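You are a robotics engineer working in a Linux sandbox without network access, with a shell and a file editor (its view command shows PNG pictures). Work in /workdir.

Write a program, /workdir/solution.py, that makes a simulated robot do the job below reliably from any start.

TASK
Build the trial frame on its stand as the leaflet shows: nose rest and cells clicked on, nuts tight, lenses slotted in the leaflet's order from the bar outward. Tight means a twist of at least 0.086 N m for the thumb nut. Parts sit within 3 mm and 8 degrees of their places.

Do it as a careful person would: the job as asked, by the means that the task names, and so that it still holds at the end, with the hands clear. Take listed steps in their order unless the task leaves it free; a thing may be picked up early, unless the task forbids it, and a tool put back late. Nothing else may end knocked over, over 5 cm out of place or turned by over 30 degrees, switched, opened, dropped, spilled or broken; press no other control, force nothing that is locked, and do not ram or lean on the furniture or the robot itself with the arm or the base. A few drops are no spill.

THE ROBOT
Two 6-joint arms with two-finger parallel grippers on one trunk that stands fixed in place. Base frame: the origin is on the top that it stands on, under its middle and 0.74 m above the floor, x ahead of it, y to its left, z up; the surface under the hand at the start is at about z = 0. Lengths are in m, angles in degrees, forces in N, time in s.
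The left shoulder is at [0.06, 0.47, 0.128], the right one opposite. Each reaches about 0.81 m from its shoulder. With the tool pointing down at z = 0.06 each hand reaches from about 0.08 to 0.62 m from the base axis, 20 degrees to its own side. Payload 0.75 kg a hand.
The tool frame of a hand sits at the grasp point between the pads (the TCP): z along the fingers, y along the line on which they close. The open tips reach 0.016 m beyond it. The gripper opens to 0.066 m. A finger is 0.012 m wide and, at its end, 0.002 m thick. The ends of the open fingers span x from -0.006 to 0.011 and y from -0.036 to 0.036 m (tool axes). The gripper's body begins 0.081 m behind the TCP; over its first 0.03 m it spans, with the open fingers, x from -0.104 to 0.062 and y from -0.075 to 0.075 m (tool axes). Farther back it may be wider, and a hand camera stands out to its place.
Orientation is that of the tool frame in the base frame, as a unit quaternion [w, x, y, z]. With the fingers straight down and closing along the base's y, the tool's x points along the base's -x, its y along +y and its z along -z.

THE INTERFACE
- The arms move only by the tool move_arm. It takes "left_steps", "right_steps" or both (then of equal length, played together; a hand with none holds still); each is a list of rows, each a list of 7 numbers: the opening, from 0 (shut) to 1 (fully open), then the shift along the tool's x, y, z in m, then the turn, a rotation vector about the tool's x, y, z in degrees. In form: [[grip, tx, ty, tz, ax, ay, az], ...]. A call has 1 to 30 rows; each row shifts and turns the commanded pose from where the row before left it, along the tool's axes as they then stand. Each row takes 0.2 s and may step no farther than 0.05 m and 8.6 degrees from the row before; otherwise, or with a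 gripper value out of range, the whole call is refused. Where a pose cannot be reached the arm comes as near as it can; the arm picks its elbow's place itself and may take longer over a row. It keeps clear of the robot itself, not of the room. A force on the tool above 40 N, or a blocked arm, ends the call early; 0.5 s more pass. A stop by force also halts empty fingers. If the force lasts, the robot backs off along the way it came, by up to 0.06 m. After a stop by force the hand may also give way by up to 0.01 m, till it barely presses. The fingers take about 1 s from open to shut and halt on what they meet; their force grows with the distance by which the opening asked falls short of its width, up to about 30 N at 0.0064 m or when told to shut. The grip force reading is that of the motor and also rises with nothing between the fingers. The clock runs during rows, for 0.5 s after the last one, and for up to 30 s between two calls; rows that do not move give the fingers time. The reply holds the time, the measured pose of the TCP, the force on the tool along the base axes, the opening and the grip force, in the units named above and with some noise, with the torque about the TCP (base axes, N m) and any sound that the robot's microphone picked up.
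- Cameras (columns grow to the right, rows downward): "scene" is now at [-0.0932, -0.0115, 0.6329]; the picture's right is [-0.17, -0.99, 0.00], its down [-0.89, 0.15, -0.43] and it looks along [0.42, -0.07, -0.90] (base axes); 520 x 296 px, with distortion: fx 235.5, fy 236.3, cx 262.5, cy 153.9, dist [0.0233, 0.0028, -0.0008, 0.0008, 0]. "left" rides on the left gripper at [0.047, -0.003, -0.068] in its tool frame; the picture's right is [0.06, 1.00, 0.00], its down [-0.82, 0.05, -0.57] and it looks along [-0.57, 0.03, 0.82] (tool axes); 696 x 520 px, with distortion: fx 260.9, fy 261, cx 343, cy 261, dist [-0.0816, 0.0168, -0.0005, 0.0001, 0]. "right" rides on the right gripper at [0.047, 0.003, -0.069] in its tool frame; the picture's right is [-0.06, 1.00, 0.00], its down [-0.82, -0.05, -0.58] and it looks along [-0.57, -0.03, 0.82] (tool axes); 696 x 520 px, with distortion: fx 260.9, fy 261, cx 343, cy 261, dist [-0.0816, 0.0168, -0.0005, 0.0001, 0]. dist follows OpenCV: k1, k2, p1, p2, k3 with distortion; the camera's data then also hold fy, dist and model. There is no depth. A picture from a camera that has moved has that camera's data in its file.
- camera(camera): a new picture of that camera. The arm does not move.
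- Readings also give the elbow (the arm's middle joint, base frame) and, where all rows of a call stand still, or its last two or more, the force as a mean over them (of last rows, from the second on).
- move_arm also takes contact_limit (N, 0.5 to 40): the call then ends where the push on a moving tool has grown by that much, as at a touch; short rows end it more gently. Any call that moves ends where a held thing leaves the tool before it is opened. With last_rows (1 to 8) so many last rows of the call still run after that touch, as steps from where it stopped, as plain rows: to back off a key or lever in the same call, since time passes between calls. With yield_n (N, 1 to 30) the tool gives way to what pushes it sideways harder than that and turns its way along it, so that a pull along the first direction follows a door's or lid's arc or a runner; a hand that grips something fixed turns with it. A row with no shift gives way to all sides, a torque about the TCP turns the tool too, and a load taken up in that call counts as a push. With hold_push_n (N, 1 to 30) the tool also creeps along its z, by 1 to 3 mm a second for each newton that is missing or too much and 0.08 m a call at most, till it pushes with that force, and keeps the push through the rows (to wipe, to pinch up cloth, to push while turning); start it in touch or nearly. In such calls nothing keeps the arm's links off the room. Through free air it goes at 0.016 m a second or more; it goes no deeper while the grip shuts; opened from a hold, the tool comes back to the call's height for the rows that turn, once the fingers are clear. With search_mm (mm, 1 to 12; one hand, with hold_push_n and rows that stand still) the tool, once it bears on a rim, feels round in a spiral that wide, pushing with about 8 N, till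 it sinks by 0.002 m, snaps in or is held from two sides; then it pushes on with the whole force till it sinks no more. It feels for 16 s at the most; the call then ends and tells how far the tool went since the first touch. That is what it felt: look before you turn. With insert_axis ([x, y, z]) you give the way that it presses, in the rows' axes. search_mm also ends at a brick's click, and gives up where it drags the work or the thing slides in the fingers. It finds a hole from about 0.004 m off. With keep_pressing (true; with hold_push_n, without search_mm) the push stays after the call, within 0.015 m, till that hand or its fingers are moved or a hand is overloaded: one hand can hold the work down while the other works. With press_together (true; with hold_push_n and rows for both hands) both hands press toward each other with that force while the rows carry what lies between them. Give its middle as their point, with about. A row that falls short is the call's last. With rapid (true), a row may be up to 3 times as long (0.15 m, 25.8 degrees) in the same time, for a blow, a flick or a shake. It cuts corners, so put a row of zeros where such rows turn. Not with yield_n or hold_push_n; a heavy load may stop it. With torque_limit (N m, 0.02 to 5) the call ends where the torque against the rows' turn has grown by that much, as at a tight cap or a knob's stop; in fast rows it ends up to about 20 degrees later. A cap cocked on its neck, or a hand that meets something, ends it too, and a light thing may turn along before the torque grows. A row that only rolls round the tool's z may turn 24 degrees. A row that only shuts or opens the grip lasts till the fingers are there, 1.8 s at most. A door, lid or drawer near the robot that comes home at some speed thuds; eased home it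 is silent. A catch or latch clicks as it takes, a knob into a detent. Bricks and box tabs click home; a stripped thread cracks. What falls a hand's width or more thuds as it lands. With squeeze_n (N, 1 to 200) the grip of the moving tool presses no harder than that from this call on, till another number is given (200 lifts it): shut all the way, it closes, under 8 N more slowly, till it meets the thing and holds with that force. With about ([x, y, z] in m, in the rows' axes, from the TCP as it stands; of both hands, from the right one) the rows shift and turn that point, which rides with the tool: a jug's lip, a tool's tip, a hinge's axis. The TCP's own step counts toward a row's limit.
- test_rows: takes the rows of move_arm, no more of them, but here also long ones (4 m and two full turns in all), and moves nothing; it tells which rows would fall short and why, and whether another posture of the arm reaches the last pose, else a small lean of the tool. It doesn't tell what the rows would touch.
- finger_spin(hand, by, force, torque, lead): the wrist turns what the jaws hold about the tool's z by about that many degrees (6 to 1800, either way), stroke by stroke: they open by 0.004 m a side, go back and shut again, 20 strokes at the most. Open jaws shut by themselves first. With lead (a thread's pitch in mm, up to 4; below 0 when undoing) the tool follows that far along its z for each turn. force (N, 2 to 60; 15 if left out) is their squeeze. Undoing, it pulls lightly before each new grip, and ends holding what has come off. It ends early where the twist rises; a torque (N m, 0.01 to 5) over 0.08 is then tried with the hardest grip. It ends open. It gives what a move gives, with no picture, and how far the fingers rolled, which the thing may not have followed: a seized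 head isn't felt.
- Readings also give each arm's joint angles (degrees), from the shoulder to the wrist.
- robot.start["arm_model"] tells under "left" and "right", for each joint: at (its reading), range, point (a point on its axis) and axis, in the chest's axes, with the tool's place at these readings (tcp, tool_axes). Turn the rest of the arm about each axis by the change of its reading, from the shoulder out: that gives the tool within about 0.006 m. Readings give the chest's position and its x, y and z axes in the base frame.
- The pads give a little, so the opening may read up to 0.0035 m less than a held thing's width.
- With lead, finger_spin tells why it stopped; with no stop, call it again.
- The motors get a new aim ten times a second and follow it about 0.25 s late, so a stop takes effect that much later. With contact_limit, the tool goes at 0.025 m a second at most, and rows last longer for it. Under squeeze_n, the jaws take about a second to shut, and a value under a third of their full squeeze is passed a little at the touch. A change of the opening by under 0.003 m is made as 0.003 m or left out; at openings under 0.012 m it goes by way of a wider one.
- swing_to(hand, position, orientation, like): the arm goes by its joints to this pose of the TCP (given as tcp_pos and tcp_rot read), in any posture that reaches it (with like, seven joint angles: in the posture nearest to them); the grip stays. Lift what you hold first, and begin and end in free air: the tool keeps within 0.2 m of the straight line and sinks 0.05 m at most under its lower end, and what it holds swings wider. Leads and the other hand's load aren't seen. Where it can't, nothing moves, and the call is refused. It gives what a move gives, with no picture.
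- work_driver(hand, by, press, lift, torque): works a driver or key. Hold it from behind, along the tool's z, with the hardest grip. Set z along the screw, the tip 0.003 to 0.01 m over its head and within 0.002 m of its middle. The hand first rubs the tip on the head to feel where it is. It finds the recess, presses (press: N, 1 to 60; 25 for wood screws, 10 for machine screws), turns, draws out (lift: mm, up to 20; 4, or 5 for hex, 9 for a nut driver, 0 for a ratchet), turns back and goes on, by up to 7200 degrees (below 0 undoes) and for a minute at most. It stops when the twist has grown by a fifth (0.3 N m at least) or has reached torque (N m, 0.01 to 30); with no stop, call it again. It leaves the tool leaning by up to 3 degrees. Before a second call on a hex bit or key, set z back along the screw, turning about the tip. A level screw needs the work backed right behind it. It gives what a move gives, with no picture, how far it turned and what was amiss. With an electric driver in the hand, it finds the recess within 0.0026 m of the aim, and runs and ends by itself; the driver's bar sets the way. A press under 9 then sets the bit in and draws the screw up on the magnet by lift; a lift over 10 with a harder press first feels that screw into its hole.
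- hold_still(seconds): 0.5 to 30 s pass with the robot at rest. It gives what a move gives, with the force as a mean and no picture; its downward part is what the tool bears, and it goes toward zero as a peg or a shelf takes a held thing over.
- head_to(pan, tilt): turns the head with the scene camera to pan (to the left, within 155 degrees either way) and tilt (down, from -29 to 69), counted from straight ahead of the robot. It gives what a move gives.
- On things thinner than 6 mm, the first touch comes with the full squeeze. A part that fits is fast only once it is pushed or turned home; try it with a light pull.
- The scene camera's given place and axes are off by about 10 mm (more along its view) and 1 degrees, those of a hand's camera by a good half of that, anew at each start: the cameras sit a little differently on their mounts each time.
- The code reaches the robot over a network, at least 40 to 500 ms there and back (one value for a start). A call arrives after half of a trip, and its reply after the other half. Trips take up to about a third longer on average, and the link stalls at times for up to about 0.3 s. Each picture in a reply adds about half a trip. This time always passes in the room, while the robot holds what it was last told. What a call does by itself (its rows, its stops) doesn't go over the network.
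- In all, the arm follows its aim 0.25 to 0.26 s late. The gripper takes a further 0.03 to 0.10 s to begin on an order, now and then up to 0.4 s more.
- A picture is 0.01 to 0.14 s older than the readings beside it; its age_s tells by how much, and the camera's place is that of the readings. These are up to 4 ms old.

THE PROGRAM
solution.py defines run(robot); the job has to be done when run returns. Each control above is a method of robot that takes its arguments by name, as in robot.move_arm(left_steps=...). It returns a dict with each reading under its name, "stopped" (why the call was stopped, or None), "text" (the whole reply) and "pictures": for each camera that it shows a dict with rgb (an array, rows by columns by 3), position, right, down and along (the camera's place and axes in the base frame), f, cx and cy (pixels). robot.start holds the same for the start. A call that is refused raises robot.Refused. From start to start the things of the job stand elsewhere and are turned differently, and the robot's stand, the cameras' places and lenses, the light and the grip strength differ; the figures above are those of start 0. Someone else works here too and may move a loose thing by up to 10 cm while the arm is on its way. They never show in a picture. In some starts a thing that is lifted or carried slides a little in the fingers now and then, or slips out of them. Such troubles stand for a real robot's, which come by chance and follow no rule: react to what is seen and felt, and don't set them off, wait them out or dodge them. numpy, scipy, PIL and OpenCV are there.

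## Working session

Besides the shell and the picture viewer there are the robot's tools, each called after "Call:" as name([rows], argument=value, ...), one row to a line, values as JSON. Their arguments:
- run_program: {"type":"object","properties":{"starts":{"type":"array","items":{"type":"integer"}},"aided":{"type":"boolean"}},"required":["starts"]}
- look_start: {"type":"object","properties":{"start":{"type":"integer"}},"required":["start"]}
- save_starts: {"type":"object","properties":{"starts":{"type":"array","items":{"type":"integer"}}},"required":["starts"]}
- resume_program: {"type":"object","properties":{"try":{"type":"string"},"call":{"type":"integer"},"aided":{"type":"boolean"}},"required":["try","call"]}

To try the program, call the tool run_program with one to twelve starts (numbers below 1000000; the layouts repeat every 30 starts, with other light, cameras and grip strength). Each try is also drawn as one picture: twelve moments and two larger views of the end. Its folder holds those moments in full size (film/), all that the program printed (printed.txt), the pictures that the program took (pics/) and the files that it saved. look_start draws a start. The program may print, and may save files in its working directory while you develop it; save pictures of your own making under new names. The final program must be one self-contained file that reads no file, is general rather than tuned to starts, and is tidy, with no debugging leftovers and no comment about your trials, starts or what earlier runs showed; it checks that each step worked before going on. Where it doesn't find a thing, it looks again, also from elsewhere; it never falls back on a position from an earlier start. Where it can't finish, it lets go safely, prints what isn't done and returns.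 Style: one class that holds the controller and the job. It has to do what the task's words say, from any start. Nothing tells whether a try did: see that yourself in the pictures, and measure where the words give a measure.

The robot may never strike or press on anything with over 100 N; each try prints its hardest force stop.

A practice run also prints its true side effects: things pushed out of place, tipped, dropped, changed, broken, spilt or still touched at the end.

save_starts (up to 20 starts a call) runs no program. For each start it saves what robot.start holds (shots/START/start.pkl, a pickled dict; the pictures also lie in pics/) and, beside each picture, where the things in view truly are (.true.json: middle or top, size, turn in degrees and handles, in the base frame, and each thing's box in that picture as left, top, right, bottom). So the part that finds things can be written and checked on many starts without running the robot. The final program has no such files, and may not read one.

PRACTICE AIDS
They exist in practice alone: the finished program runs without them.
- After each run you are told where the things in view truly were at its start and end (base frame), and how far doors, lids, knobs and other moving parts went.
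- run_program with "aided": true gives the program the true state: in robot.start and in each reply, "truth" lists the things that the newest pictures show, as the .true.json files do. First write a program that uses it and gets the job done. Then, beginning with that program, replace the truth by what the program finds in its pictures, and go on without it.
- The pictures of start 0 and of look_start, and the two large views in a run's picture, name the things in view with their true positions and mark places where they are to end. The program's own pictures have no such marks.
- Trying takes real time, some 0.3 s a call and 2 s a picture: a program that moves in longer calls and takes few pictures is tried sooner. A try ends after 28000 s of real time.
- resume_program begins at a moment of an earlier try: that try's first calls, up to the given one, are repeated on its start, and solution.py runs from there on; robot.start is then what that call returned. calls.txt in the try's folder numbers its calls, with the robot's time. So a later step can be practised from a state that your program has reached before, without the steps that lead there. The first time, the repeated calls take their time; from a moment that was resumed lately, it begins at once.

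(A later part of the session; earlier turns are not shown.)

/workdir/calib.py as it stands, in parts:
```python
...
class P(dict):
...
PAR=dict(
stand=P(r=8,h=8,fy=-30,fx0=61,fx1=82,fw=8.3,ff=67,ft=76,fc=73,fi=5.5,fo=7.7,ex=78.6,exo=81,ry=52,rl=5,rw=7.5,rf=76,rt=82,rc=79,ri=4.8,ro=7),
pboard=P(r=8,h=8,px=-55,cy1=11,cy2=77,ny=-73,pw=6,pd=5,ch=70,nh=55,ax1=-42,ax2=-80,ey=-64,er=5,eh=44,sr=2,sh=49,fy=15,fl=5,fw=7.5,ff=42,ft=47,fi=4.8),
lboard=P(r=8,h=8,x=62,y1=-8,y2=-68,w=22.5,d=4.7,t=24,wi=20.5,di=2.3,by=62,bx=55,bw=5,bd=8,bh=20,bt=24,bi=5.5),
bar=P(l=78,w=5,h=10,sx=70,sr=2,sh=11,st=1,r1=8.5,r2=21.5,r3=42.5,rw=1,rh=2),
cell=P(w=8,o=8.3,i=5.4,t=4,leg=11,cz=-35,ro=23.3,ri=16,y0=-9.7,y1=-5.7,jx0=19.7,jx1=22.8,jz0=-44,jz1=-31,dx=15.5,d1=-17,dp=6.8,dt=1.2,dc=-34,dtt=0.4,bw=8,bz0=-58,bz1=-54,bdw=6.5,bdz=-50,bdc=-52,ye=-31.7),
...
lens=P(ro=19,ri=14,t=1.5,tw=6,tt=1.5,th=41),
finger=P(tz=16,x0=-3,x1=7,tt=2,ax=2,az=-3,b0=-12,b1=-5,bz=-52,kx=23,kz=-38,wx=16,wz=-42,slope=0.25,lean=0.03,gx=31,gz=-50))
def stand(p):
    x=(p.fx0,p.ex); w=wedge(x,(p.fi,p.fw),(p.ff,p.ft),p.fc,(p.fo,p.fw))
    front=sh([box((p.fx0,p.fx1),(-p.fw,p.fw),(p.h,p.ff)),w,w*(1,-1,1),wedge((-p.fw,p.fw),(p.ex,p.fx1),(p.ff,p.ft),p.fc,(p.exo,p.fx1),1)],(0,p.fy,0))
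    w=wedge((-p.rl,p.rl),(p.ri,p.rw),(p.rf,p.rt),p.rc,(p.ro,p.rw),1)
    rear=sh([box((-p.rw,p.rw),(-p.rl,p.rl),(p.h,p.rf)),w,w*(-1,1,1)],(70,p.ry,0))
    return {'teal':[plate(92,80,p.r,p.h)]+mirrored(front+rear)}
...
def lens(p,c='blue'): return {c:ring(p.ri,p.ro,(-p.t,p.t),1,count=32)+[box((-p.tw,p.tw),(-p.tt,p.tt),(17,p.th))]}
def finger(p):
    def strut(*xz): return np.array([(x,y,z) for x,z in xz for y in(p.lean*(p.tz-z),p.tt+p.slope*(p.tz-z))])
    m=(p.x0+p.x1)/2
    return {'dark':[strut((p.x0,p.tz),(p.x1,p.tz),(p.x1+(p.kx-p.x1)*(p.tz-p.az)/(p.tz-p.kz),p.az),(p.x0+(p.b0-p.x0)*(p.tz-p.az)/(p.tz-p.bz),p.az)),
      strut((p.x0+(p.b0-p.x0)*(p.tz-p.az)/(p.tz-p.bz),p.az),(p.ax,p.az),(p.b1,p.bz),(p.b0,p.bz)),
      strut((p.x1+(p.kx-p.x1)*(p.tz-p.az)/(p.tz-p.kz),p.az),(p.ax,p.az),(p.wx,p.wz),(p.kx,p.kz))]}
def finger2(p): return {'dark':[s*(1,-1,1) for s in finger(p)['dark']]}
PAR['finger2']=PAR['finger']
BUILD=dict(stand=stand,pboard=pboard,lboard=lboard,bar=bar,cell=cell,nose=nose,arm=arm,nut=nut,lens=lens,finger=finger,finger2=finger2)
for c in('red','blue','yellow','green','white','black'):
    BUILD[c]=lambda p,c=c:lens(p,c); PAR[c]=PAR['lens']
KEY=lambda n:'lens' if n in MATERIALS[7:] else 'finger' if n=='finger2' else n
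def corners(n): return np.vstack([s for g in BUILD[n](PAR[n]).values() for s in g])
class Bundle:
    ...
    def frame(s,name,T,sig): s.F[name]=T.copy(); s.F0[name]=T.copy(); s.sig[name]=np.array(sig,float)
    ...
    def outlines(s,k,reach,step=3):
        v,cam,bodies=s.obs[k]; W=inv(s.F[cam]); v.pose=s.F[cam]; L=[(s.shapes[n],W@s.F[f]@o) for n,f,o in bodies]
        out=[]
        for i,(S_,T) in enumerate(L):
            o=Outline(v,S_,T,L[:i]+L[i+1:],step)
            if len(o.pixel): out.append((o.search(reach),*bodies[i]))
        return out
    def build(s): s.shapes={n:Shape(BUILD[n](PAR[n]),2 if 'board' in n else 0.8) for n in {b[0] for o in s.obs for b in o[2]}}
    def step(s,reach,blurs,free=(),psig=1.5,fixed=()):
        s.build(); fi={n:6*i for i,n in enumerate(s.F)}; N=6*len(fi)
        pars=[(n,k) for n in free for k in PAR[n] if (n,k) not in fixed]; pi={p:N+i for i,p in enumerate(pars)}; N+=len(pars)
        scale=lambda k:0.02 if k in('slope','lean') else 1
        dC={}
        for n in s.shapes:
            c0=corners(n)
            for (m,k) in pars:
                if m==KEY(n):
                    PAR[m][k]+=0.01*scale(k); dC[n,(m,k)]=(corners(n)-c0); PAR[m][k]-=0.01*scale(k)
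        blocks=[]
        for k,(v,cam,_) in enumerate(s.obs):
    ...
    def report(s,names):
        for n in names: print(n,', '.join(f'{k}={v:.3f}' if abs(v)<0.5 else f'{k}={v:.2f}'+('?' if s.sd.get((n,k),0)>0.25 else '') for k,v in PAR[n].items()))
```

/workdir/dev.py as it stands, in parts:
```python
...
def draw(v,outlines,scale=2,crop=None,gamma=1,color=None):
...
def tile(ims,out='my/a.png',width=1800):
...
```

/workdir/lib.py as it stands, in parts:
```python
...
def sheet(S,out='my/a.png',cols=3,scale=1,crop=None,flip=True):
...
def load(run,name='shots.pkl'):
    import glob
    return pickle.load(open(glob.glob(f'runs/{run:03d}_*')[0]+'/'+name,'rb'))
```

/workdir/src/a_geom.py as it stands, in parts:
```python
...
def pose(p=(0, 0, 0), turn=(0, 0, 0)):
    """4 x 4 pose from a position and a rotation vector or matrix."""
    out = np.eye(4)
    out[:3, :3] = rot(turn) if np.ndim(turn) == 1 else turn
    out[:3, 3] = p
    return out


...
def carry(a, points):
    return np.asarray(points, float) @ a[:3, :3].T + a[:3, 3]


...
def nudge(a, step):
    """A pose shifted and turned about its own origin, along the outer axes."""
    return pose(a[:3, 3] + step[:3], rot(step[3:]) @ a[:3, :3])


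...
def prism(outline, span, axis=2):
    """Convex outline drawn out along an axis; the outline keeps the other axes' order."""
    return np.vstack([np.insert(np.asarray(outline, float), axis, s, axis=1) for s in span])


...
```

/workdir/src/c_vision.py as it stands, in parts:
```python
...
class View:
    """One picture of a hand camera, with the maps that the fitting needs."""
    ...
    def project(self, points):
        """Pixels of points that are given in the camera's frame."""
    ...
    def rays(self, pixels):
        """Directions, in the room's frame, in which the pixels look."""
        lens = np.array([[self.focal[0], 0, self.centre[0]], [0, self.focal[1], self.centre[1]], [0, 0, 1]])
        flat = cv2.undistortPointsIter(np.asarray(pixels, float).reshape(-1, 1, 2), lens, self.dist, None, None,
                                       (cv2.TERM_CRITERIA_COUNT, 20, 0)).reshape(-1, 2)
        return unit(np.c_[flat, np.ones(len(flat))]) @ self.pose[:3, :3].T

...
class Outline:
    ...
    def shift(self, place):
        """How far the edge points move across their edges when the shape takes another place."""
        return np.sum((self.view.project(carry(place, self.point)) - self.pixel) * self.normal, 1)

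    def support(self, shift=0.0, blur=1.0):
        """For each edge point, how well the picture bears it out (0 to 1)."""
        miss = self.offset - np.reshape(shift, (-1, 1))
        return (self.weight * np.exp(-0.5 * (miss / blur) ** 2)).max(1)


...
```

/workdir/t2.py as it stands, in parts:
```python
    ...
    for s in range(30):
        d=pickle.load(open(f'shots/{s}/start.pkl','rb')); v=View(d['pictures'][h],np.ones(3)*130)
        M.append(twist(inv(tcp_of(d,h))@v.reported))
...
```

View /workdir/my/a.png

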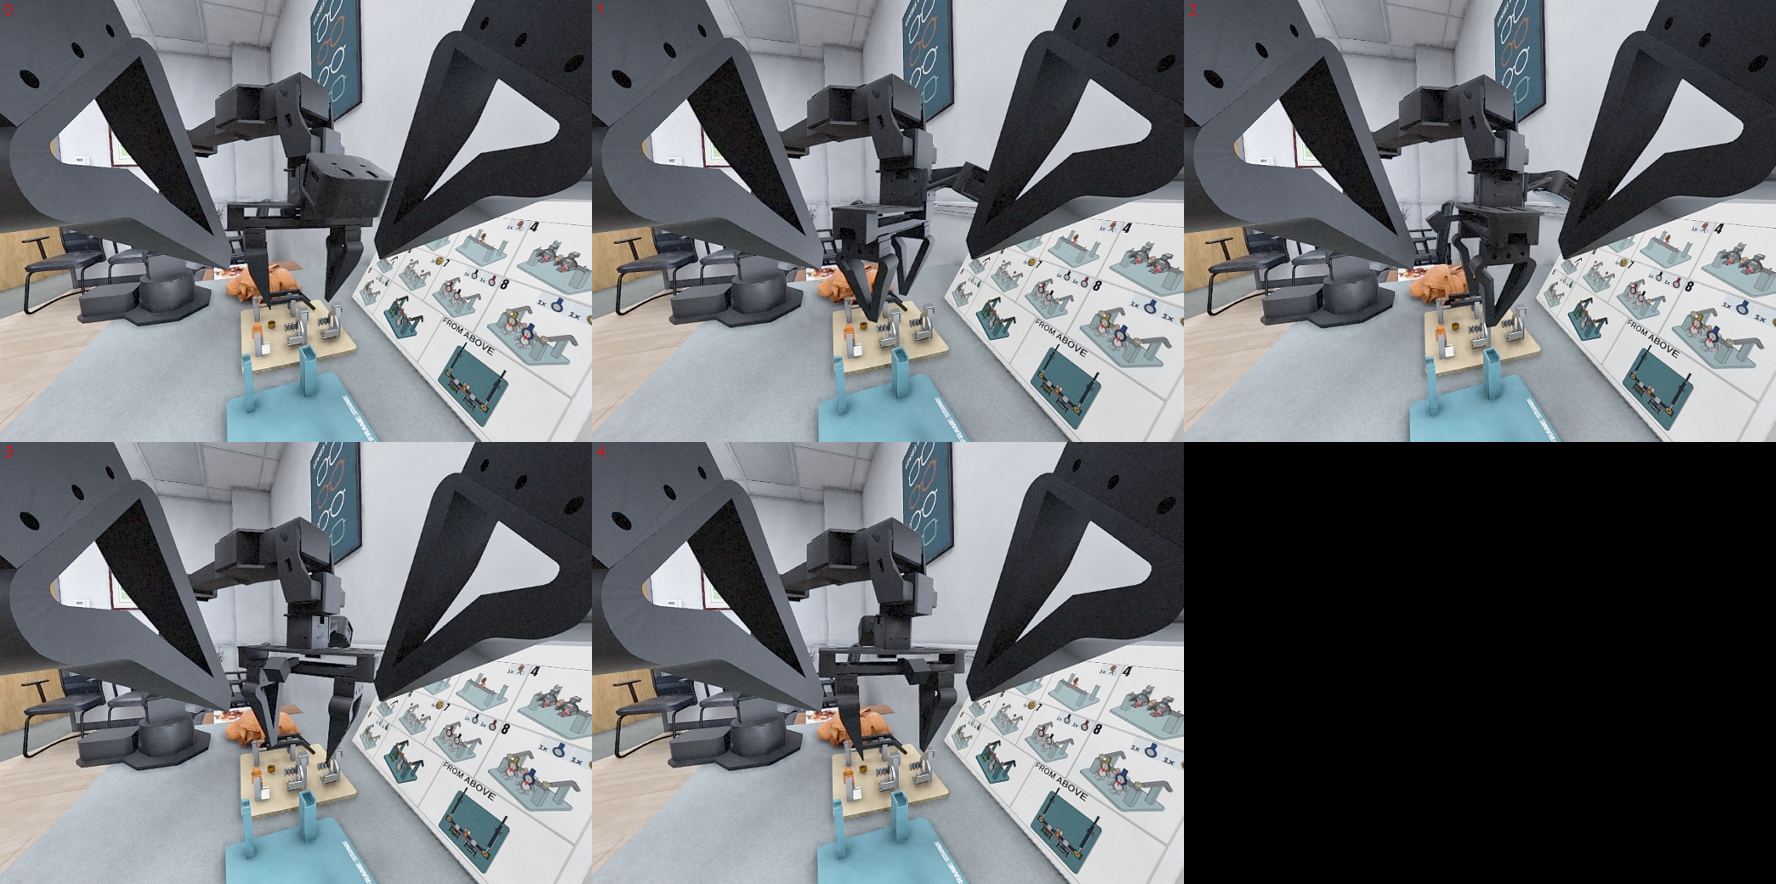

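View /workdir/my/b.png

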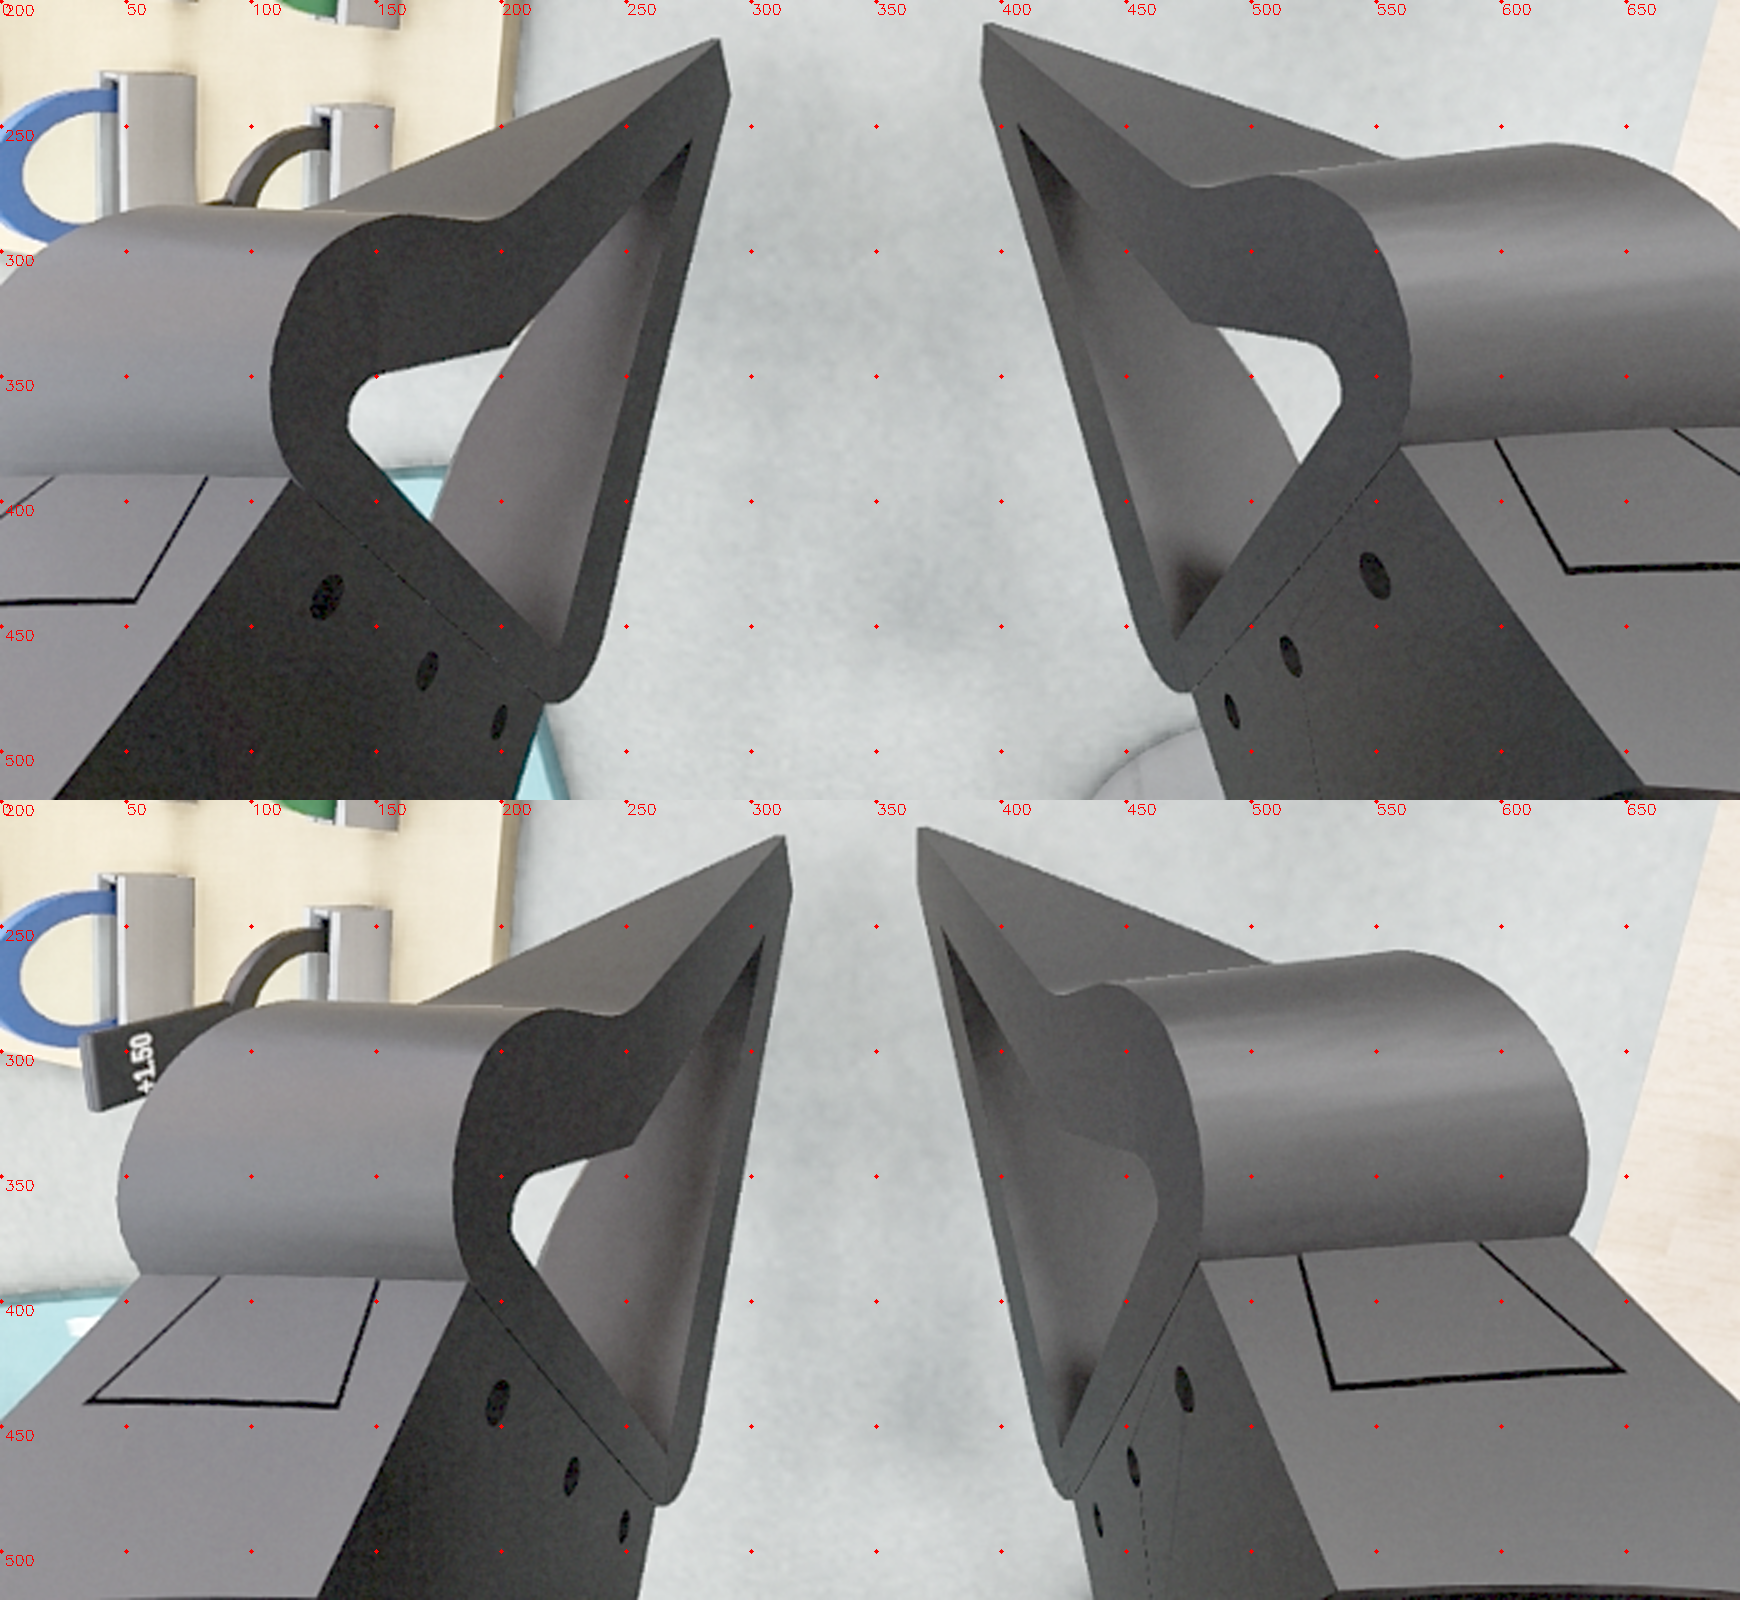

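```bash
cd /workdir && cat > t4.py <<'E'
from dev import *
S=pickle.load(open('runs/010_start0/shots.pkl','rb')); v=View(S[1])
M=pose((47,3,-68.6),(-26.85,-28.553,90.216))
N='tipf tipb apex knee holeb neck basef baseb h1 h2 h3 obase'.split()
O={(1,-1):[(718,39),(730,92),(692,139),(510,345),(556,648),(500,220),(298,483),(546,702),(327,596),(427,671),(499,721)],
(1,1):[(984,24),(981,88),(1017,122),(1190,321),(1177,640),(1190,188),(1400,447),(1192,691),(1375,575),(1290,656),(1232,711)],
(2,-1):[(784,835),(792,890),(765,934),(635,1144),(667,1455),(625,1016),(468,1281),(657,1503),(497,1403),(571,1476),(624,1526),(140,1275)],
(2,1):[(918,828),(917,882),(944,930),(1060,1130),(1062,1447),(1060,994),(1199,1262),(1073,1497),(1184,1389),(1134,1466),(1098,1520),(1570,1236)]}
px=lambda p:np.array(p,float)%(1e9,800)/2.5+(-.5,199.5)
def res(x):
    C=nudge(M,x[:6]); P=x[6:].reshape(-1,3); r=[x[:6]/(3,3,3,.4,.4,.4),[(P[0,2]-16)*10,(P[1,2]-16)*10]]
    for (i,sg),L in O.items():
        op=S[i]['read']['right_opening']*500
        r.append((v.project(carry(inv(C),(P[:len(L)]+(0,op,0))*(1,sg,1)))-px(L)).ravel())
    return np.concatenate(r)
r=least_squares(res,np.r_[np.zeros(6),np.tile((5,0,-20.),12)]); print(r.x[:6],np.abs(r.fun).max())
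for n,p in zip(N,r.x[6:].reshape(-1,3)): print(n,p)
C=nudge(M,r.x[:6]); v.pose=C; P=r.x[6:].reshape(-1,3)
a=np.linalg.lstsq(np.c_[P[:11,[0,2]],np.ones(11)],P[:11,1],rcond=None)[0]; print(a.round(3).tolist())
def inner(p,sg=1,op=19.8):
    d=v.rays([px(p)])[0]; o=C[:3,3]; n=np.array([-a[0],sg,-a[1]]); t=(a[2]+op-n@o)/(n@d); q=o+t*d; return q[[0,2]]
for p in [(1160,168),(1190,188),(1230,183),(1270,175),(1310,182),(1350,205),(1385,255),(1405,320),(1411,380),(1400,447),(1310,343),(1332,360),(1341,390),(1335,412),(1132,620),(1148,660),(1168,685),(1192,691),(1222,798),(1640,780)]: print(p,inner(p))
E
python t4.py
```

```text
[-0.    0.32 -3.15 -0.03 -0.04 -0.29] 2.4133379977768357
tipf [ 7.16 -0.37 16.  ]
tipb [-2.3 -0.5 16. ]
apex [-1.08  2.1   1.99]
knee [  7.63   6.23 -39.79]
holeb [-18.48   7.01 -52.82]
neck [ 15.55   6.71 -33.69]
basef [ 16.06   8.41 -55.4 ]
baseb [-20.49   7.57 -56.06]
h1 [  9.98   7.87 -58.85]
h2 [ -2.02   7.83 -58.93]
h3 [-13.5    7.59 -59.1 ]
obase [ 16.94  26.72 -55.84]
[0.031, -0.111, 1.676]
(1160, 168) [ 15.72 -31.07]
(1190, 188) [ 16.84 -35.09]
(1230, 183) [ 19.99 -38.61]
(1270, 175) [ 22.76 -41.43]
(1310, 182) [ 24.35 -44.23]
(1350, 205) [ 25.   -47.04]
(1385, 255) [ 24.24 -49.96]
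(1405, 320) [ 22.33 -52.43]
(1411, 380) [ 20.11 -54.22]
(1400, 447) [ 16.73 -55.67]
(1310, 343) [ 16.36 -48.91]
(1332, 360) [ 16.86 -50.5 ]
(1341, 390) [ 15.96 -51.8 ]
(1335, 412) [ 14.52 -52.21]
(1132, 620) [-26.42 -48.62]
(1148, 660) [-26.23 -52.13]
(1168, 685) [-23.81 -54.78]
(1192, 691) [-19.28 -56.38]
(1222, 798) [-21.93 -62.75]
(1640, 780) [ 15.21 -67.45]
```

```bash
cd /workdir && python - <<'E'
s=open('calib.py').read()
a=s.index('finger=P(tz'); b=s.index('def stand(p)')
s=s[:a]+'''finger=P(tz=16,tf=7.2,tb=-2.3,y0=-0.3,lean=0.11,skew=0.02,tt=1.3,kz=-32,wy=26.7,ky=25,nx=15.7,n2x=16.8,n2z=-35,b1x=22.8,b1z=-41.4,b2x=24.4,b3x=25,b4x=24.2,b5x=22.3,b6x=20.1,fx=16.5,fz=-55.7,
  bx=-25,c1x=-25,c2x=-23,c3x=-20,ax=-1,az=2,hx=7.6,hz=-39.8,h2x=16.4,h2z=-48.9,h3x=16.6,h4x=15,h4z=-52.3,h5x=-19,ez=-67.5))
'''+s[b:]
a=s.index('def finger(p)'); b=s.index('def finger2')
s=s[:a]+'''def finger(p):
    def piece(*xz): return np.array([(x,y,z) for x,z in xz for y in(p.y0+p.lean*(p.tz-z)+p.skew*(x-2),np.interp(z,(-45,p.kz,p.tz),(p.wy,p.ky,p.tt)))])
    front=lambda z:(p.tf+(p.nx-p.tf)*(p.tz-z)/(p.tz-p.kz),z); back=lambda z:(p.tb+(p.bx-p.tb)*(p.tz-z)/(p.tz+48.6),z)
    fin=lambda z:(p.ax+(p.hx-p.ax)*(p.az-z)/(p.az-p.hz),z); bin_=lambda z:(p.ax+(p.h5x-p.ax)*(p.az-z)/(p.az-p.h4z),z)
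    return {'steel':[piece(front(p.tz),back(p.tz),front(p.az),back(p.az)),piece(front(p.az),fin(p.az),fin(p.kz),front(p.kz)),
      piece(fin(p.kz),front(p.kz),(p.n2x,p.n2z),(p.hx,p.hz)),
      piece((p.n2x,p.n2z),(p.hx,p.hz),(p.b1x,p.b1z),(p.b2x,-44.2),(p.b3x,-47),(p.b4x,-50),(p.h2x,p.h2z)),
      piece((p.h2x,p.h2z),(p.b4x,-50),(p.b5x,-52.4),(p.b6x,-54.2),(p.fx,p.fz),(p.h3x,-50.8)),piece((p.h3x,-50.8),(p.fx,p.fz),(p.h4x,p.h4z)),
      piece((p.h4x,p.h4z),(p.fx,p.fz),(p.c3x,p.fz),(p.h5x,p.h4z)),
      piece(back(p.az),bin_(p.az),back(p.kz),bin_(p.kz)),
      piece(back(p.kz),bin_(p.kz),back(-48.6),(p.c1x,-52),(p.c2x,-54.6),(p.c3x,p.fz),(p.h5x,p.h4z)),
      box((p.c3x,p.fx),(p.y0+p.lean*(p.tz-p.fz),p.wy),(p.ez,p.fz))]}
'''+s[b:]
s=s.replace("{'dark':[s*(1,-1,1) for s in finger(p)['dark']]}","{'steel':[s*(1,-1,1) for s in finger(p)['steel']]}").replace("('slope','lean')","('skew','lean')")
open('calib.py','w').write(s)
E
cat > t3.py <<'E'
from calib import *
B=Bundle(); B.frame('tool',np.eye(4),[1e-4]*6)
MOUNT={'left':pose((47.05,-2.82,-68.7),(-28.083,-26.428,83.64)),'right':pose((47.05,2.82,-68.7),(-26.85,-28.553,90.216))}
def add(p,h,cam,op):
    v=View(p); v.blind=np.zeros(v.grey.shape,np.float32); v.image=v.hue=None
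    if cam not in B.F: B.frame(cam,MOUNT[h],[3,3,3,.4,.4,.4])
    B.add(v,cam,[('finger','tool',pose((0,op/2,0))),('finger2','tool',pose((0,-op/2,0)))])
for s in (0,8,16,26):
    for p in pickle.load(open(f'runs/010_start{s}/shots.pkl','rb')):
        if p['tag']!='finger 0.1': add(p,p['cam'],(s,p['cam']),p['read'][p['cam']+'_opening']*1000)
for s in list(range(30)):
    d=pickle.load(open(f'shots/{s}/start.pkl','rb'))
    for h in('left','right'): add(d['pictures'][h],h,(s,h),d[h+'_opening']*1000)
B.build()
done=set()
for k,(v,cam,bod) in enumerate(B.obs):
    if cam in done: continue
    done.add(cam)
    for r in(60,25,10):
        O=B.outlines(k,r,6); X=np.random.default_rng(0).normal(size=(3000,3))*r/14
        sc=0
        for o,n,f,off in O:
            J=np.stack([o.shift(inv(nudge(B.F[cam],e*0.01))@off)*100 for e in np.eye(6)[:3]],1); m=o.rim
            sc=sc+(o.weight[m,None]*np.exp(-0.5*((o.offset[m,None]-(J[m]@X.T)[...,None])/(r/8))**2)).max(2).sum(0)
        B.F[cam]=nudge(B.F[cam],np.r_[X[np.argmax(sc)],0,0,0])
for r in(20,16,12,8,5,4,3,3,3): B.step(r,np.geomspace(r/2.5,max(0.8,r/6),6),['finger'],2,[('finger','tz')])
B.report(['finger'])
for h in('left','right'):
    G=np.array([gap(B.F[s,h],MOUNT[h]) for s in range(30)]); print(h,G.mean(0),G.std(0),np.abs(G).max(0))
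B.build(); print(np.array([np.concatenate([o[0].support() for o in B.outlines(k,4)]).mean() for k in range(len(B.obs))]))
sheet([draw(B.obs[k][0],[o[0] for o in B.outlines(k,4)],1,gamma=0.6) for k in(0,2,3,25,40,51)],scale=0.85)
pickle.dump((dict(PAR['finger']),B.F),open('my/finger.pkl','wb'))
E
time python t3.py
```

```text
support 0.371 93288
support 0.423 91493
support 0.463 90852
support 0.502 90943
support 0.525 91832
support 0.536 92913
support 0.543 93467
support 0.545 94259
support 0.548 94220
finger tz=16.00, tf=8.46, tb=-1.59, y0=-0.76, lean=0.117, skew=-0.026, tt=1.20, kz=-33.64, wy=25.45, ky=21.95, nx=18.95, n2x=19.08, n2z=-36.56, b1x=22.74?, b1z=-41.46?, b2x=24.40?, b3x=29.05, b4x=27.29, b5x=26.22, b6x=24.81, fx=19.07, fz=-56.53, bx=-27.87, c1x=-27.75, c2x=-26.52, c3x=-19.92, ax=2.15, az=-0.273, hx=10.16, hz=-41.06, h2x=19.31, h2z=-50.49, h3x=20.39, h4x=18.22, h4z=-53.18, h5x=-19.27, ez=-68.44
left [ 1.16  0.72  1.66 -0.12 -0.49 -0.04] [4.05 3.61 6.2  0.47 0.44 0.43] [10.5   7.91 17.5   1.38  1.14  1.52]
right [-1.02 -0.5   3.04 -0.17 -0.38  0.01] [5.03 3.5  6.29 0.53 0.46 0.42] [11.08  7.43 16.15  1.89  1.4   1.16]
[0.67 0.62 0.52 0.33 0.63 0.59 0.49 0.31 0.59 0.55 0.47 0.32 0.26 0.24 0.19 0.15 0.65 0.57 0.47 0.3  0.6  0.55 0.47 0.28 0.67 0.58 0.49 0.32 0.3  0.3  0.32 0.19 0.66
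 0.67 0.63 0.34 0.59 0.63 0.66 0.39 0.66 0.35 0.71 0.72 0.58 0.64 0.69 0.63 0.25 0.63 0.64 0.62 0.62 0.56 0.7  0.7  0.71 0.65 0.43 0.67 0.65 0.64 0.59 0.62 0.63 0.68
 0.61 0.73 0.41 0.73 0.32 0.71 0.62 0.63 0.73 0.62 0.61 0.66 0.68 0.67 0.59 0.64 0.69 0.72 0.32 0.66 0.62 0.57 0.73 0.61 0.67 0.7 ]
real	0m43.528s
user	1m5.514s
sys	0m3.238s
```

View /workdir/my/a.png

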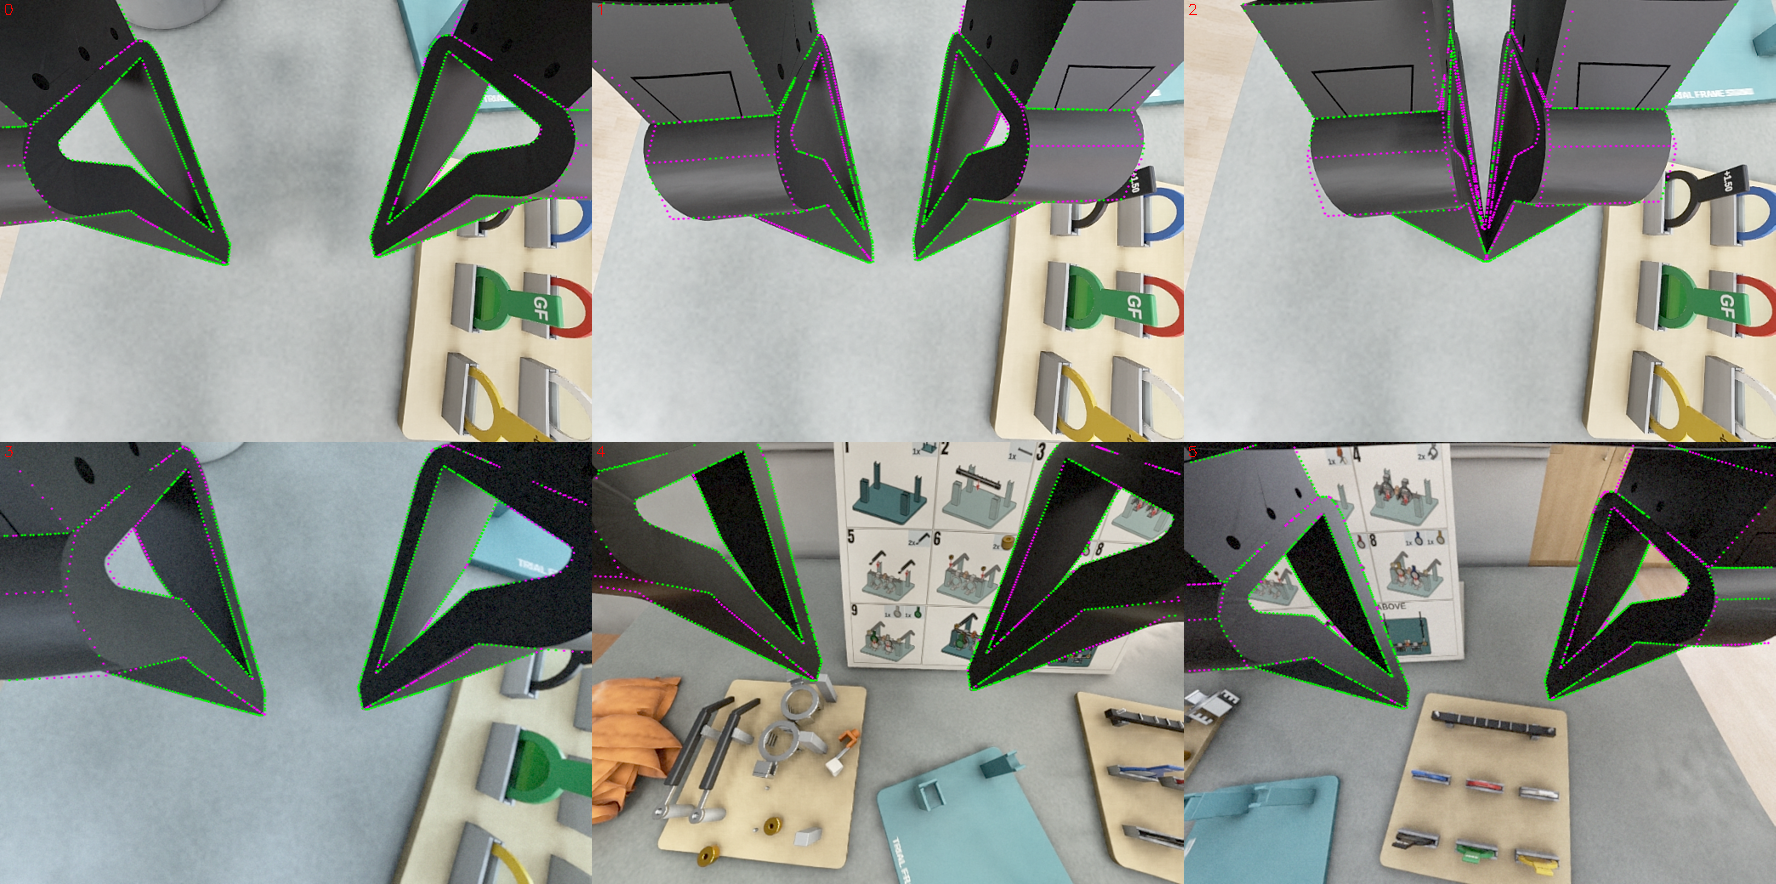

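```bash
cd /workdir && python - <<'E'
s=open('calib.py').read()
a=s.index('finger=P(tz'); b=s.index('def stand(p)')
s=s[:a]+'''finger=P(tz=16,tf=8.46,tb=-1.6,y0=-0.7,lean=0.117,tt=1.2,kz=-33.6,wy=25.45,ky=22,nx=18.95,cx=19.5,cz=-49,cr=8,fx=19.07,fz=-56.5,
  bx=-27.9,c1x=-27.75,c2x=-26,c3x=-20,ax=2.15,az=-0.3,hx=10.16,hz=-41.06,h2x=19.3,h2z=-50.2,h3x=20.,h4x=18.2,h4z=-53.2,h5x=-19.3,ez=-68.4,ex=-21,n2x=21,n2z=-38))
'''+s[b:]
s=s.replace("+p.skew*(x-2)","").replace("np.interp(z,(-45,p.kz,p.tz),(p.wy,p.ky,p.tt))","np.interp(z,(-42,p.kz,p.tz),(p.wy,p.ky,p.tt))")
a=s.index("      piece(fin(p.kz),front(p.kz),(p.n2x"); b=s.index("      piece((p.h4x,p.h4z),(p.fx,p.fz),(p.c3x")
s=s[:a]+'''      piece(fin(p.kz),front(p.kz),(p.n2x,p.n2z),(p.hx,p.hz)),
      piece((p.n2x,p.n2z),(p.hx,p.hz),arc(45),arc(25),arc(5),arc(-15),(p.h2x,p.h2z)),
      piece((p.h2x,p.h2z),arc(-15),arc(-35),arc(-55),arc(-72),(p.fx,p.fz),(p.h3x,-51.8)),piece((p.h3x,-51.8),(p.fx,p.fz),(p.h4x,p.h4z)),
'''+s[b:]
s=s.replace("    return {'steel':[piece(front(p.tz)","    arc=lambda a:(p.cx+p.cr*math.cos(a*RAD),p.cz+p.cr*math.sin(a*RAD))\n    return {'steel':[piece(front(p.tz)")
s=s.replace("box((p.c3x,p.fx),(p.y0+p.lean*(p.tz-p.fz),p.wy),(p.ez,p.fz))","prism([(p.c3x,p.fz),(p.fx,p.fz),(p.fx,p.ez),(p.ex,p.ez)],(p.y0+p.lean*(p.tz-p.fz),p.wy),1)")
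open('calib.py','w').write(s)
s=open('t3.py').read()
a=s.index('    for r in(60,25,10):'); b=s.index('for r in(20,16')
s=s[:a]+'''    best=[]
    for start in itertools.product((-6,6),(0,),(-8,0,8,14)):
        B.F[cam]=nudge(B.F0[cam],np.r_[start,0,0,0])
        for r in(40,20,8):
            O=B.outlines(k,r,10); X=np.random.default_rng(0).normal(size=(600,3))*r/14
            sc=0
            for o,n,f,off in O:
                J=np.stack([o.shift(inv(nudge(B.F[cam],e*0.01))@off)*100 for e in np.eye(6)[:3]],1); m=o.rim
                sc=sc+(o.weight[m,None]*np.exp(-0.5*((o.offset[m,None]-(J[m]@X.T)[...,None])/(r/7+1))**2)).max(2).sum(0)
            B.F[cam]=nudge(B.F[cam],np.r_[X[np.argmax(sc)],0,0,0])
        best.append((sc.max(),B.F[cam]))
    B.F[cam]=max(best,key=lambda b:b[0])[1]
'''+s[b:].replace('(20,16,12,8,5,4,3,3,3)','(12,12,8,8,5,4,3,3,3,3,3)')
open('t3.py','w').write(s)
E
time python t3.py
```

```text
support 0.552 86008
support 0.552 83527
support 0.573 86602
support 0.581 83440
support 0.626 86643
support 0.633 87185
support 0.63 88289
support 0.632 85256
support 0.634 87975
support 0.636 84654
support 0.638 84584
finger tz=16.00, tf=8.23?, tb=-1.47?, y0=-0.325, lean=0.111, tt=1.70, kz=-35.47, wy=25.50, ky=21.70, nx=19.42?, cx=19.43?, cz=-49.63, cr=7.75, fx=18.85?, fz=-58.14, bx=-26.12?, c1x=-26.91?, c2x=-26.74?, c3x=-19.46?, ax=2.07?, az=-1.03, hx=9.89?, hz=-42.41, h2x=18.86?, h2z=-51.89, h3x=20.66?, h4x=17.63?, h4z=-54.71, h5x=-18.45?, ez=-70.15, ex=-19.50?, n2x=18.88?, n2z=-37.97
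left [ 0.95  0.84  0.67 -0.04 -0.17 -0.03] [4.23 3.2  6.94 0.38 0.34 0.31] [10.44  5.93 15.86  0.86  0.79  0.71]
right [-1.08 -0.33  1.45 -0.06 -0.01  0.07] [4.94 3.34 6.47 0.31 0.33 0.35] [11.06  6.77 14.48  0.63  0.69  0.91]
[0.73 0.7  0.63 0.31 0.68 0.67 0.62 0.3  0.67 0.65 0.62 0.28 0.65 0.7  0.67 0.25 0.7  0.65 0.57 0.3  0.67 0.63 0.59 0.26 0.69 0.66 0.65 0.31 0.66 0.65 0.62 0.27 0.7
 0.73 0.65 0.63 0.59 0.66 0.69 0.71 0.66 0.58 0.73 0.71 0.62 0.65 0.72 0.65 0.74 0.72 0.67 0.64 0.62 0.55 0.71 0.74 0.73 0.69 0.69 0.7  0.7  0.69 0.64 0.68 0.68 0.72
 0.67 0.71 0.75 0.71 0.68 0.69 0.67 0.61 0.7  0.63 0.66 0.67 0.7  0.71 0.64 0.63 0.72 0.71 0.74 0.68 0.64 0.6  0.73 0.66 0.71 0.69]
real	0m48.505s
user	0m51.059s
sys	0m1.344s
```

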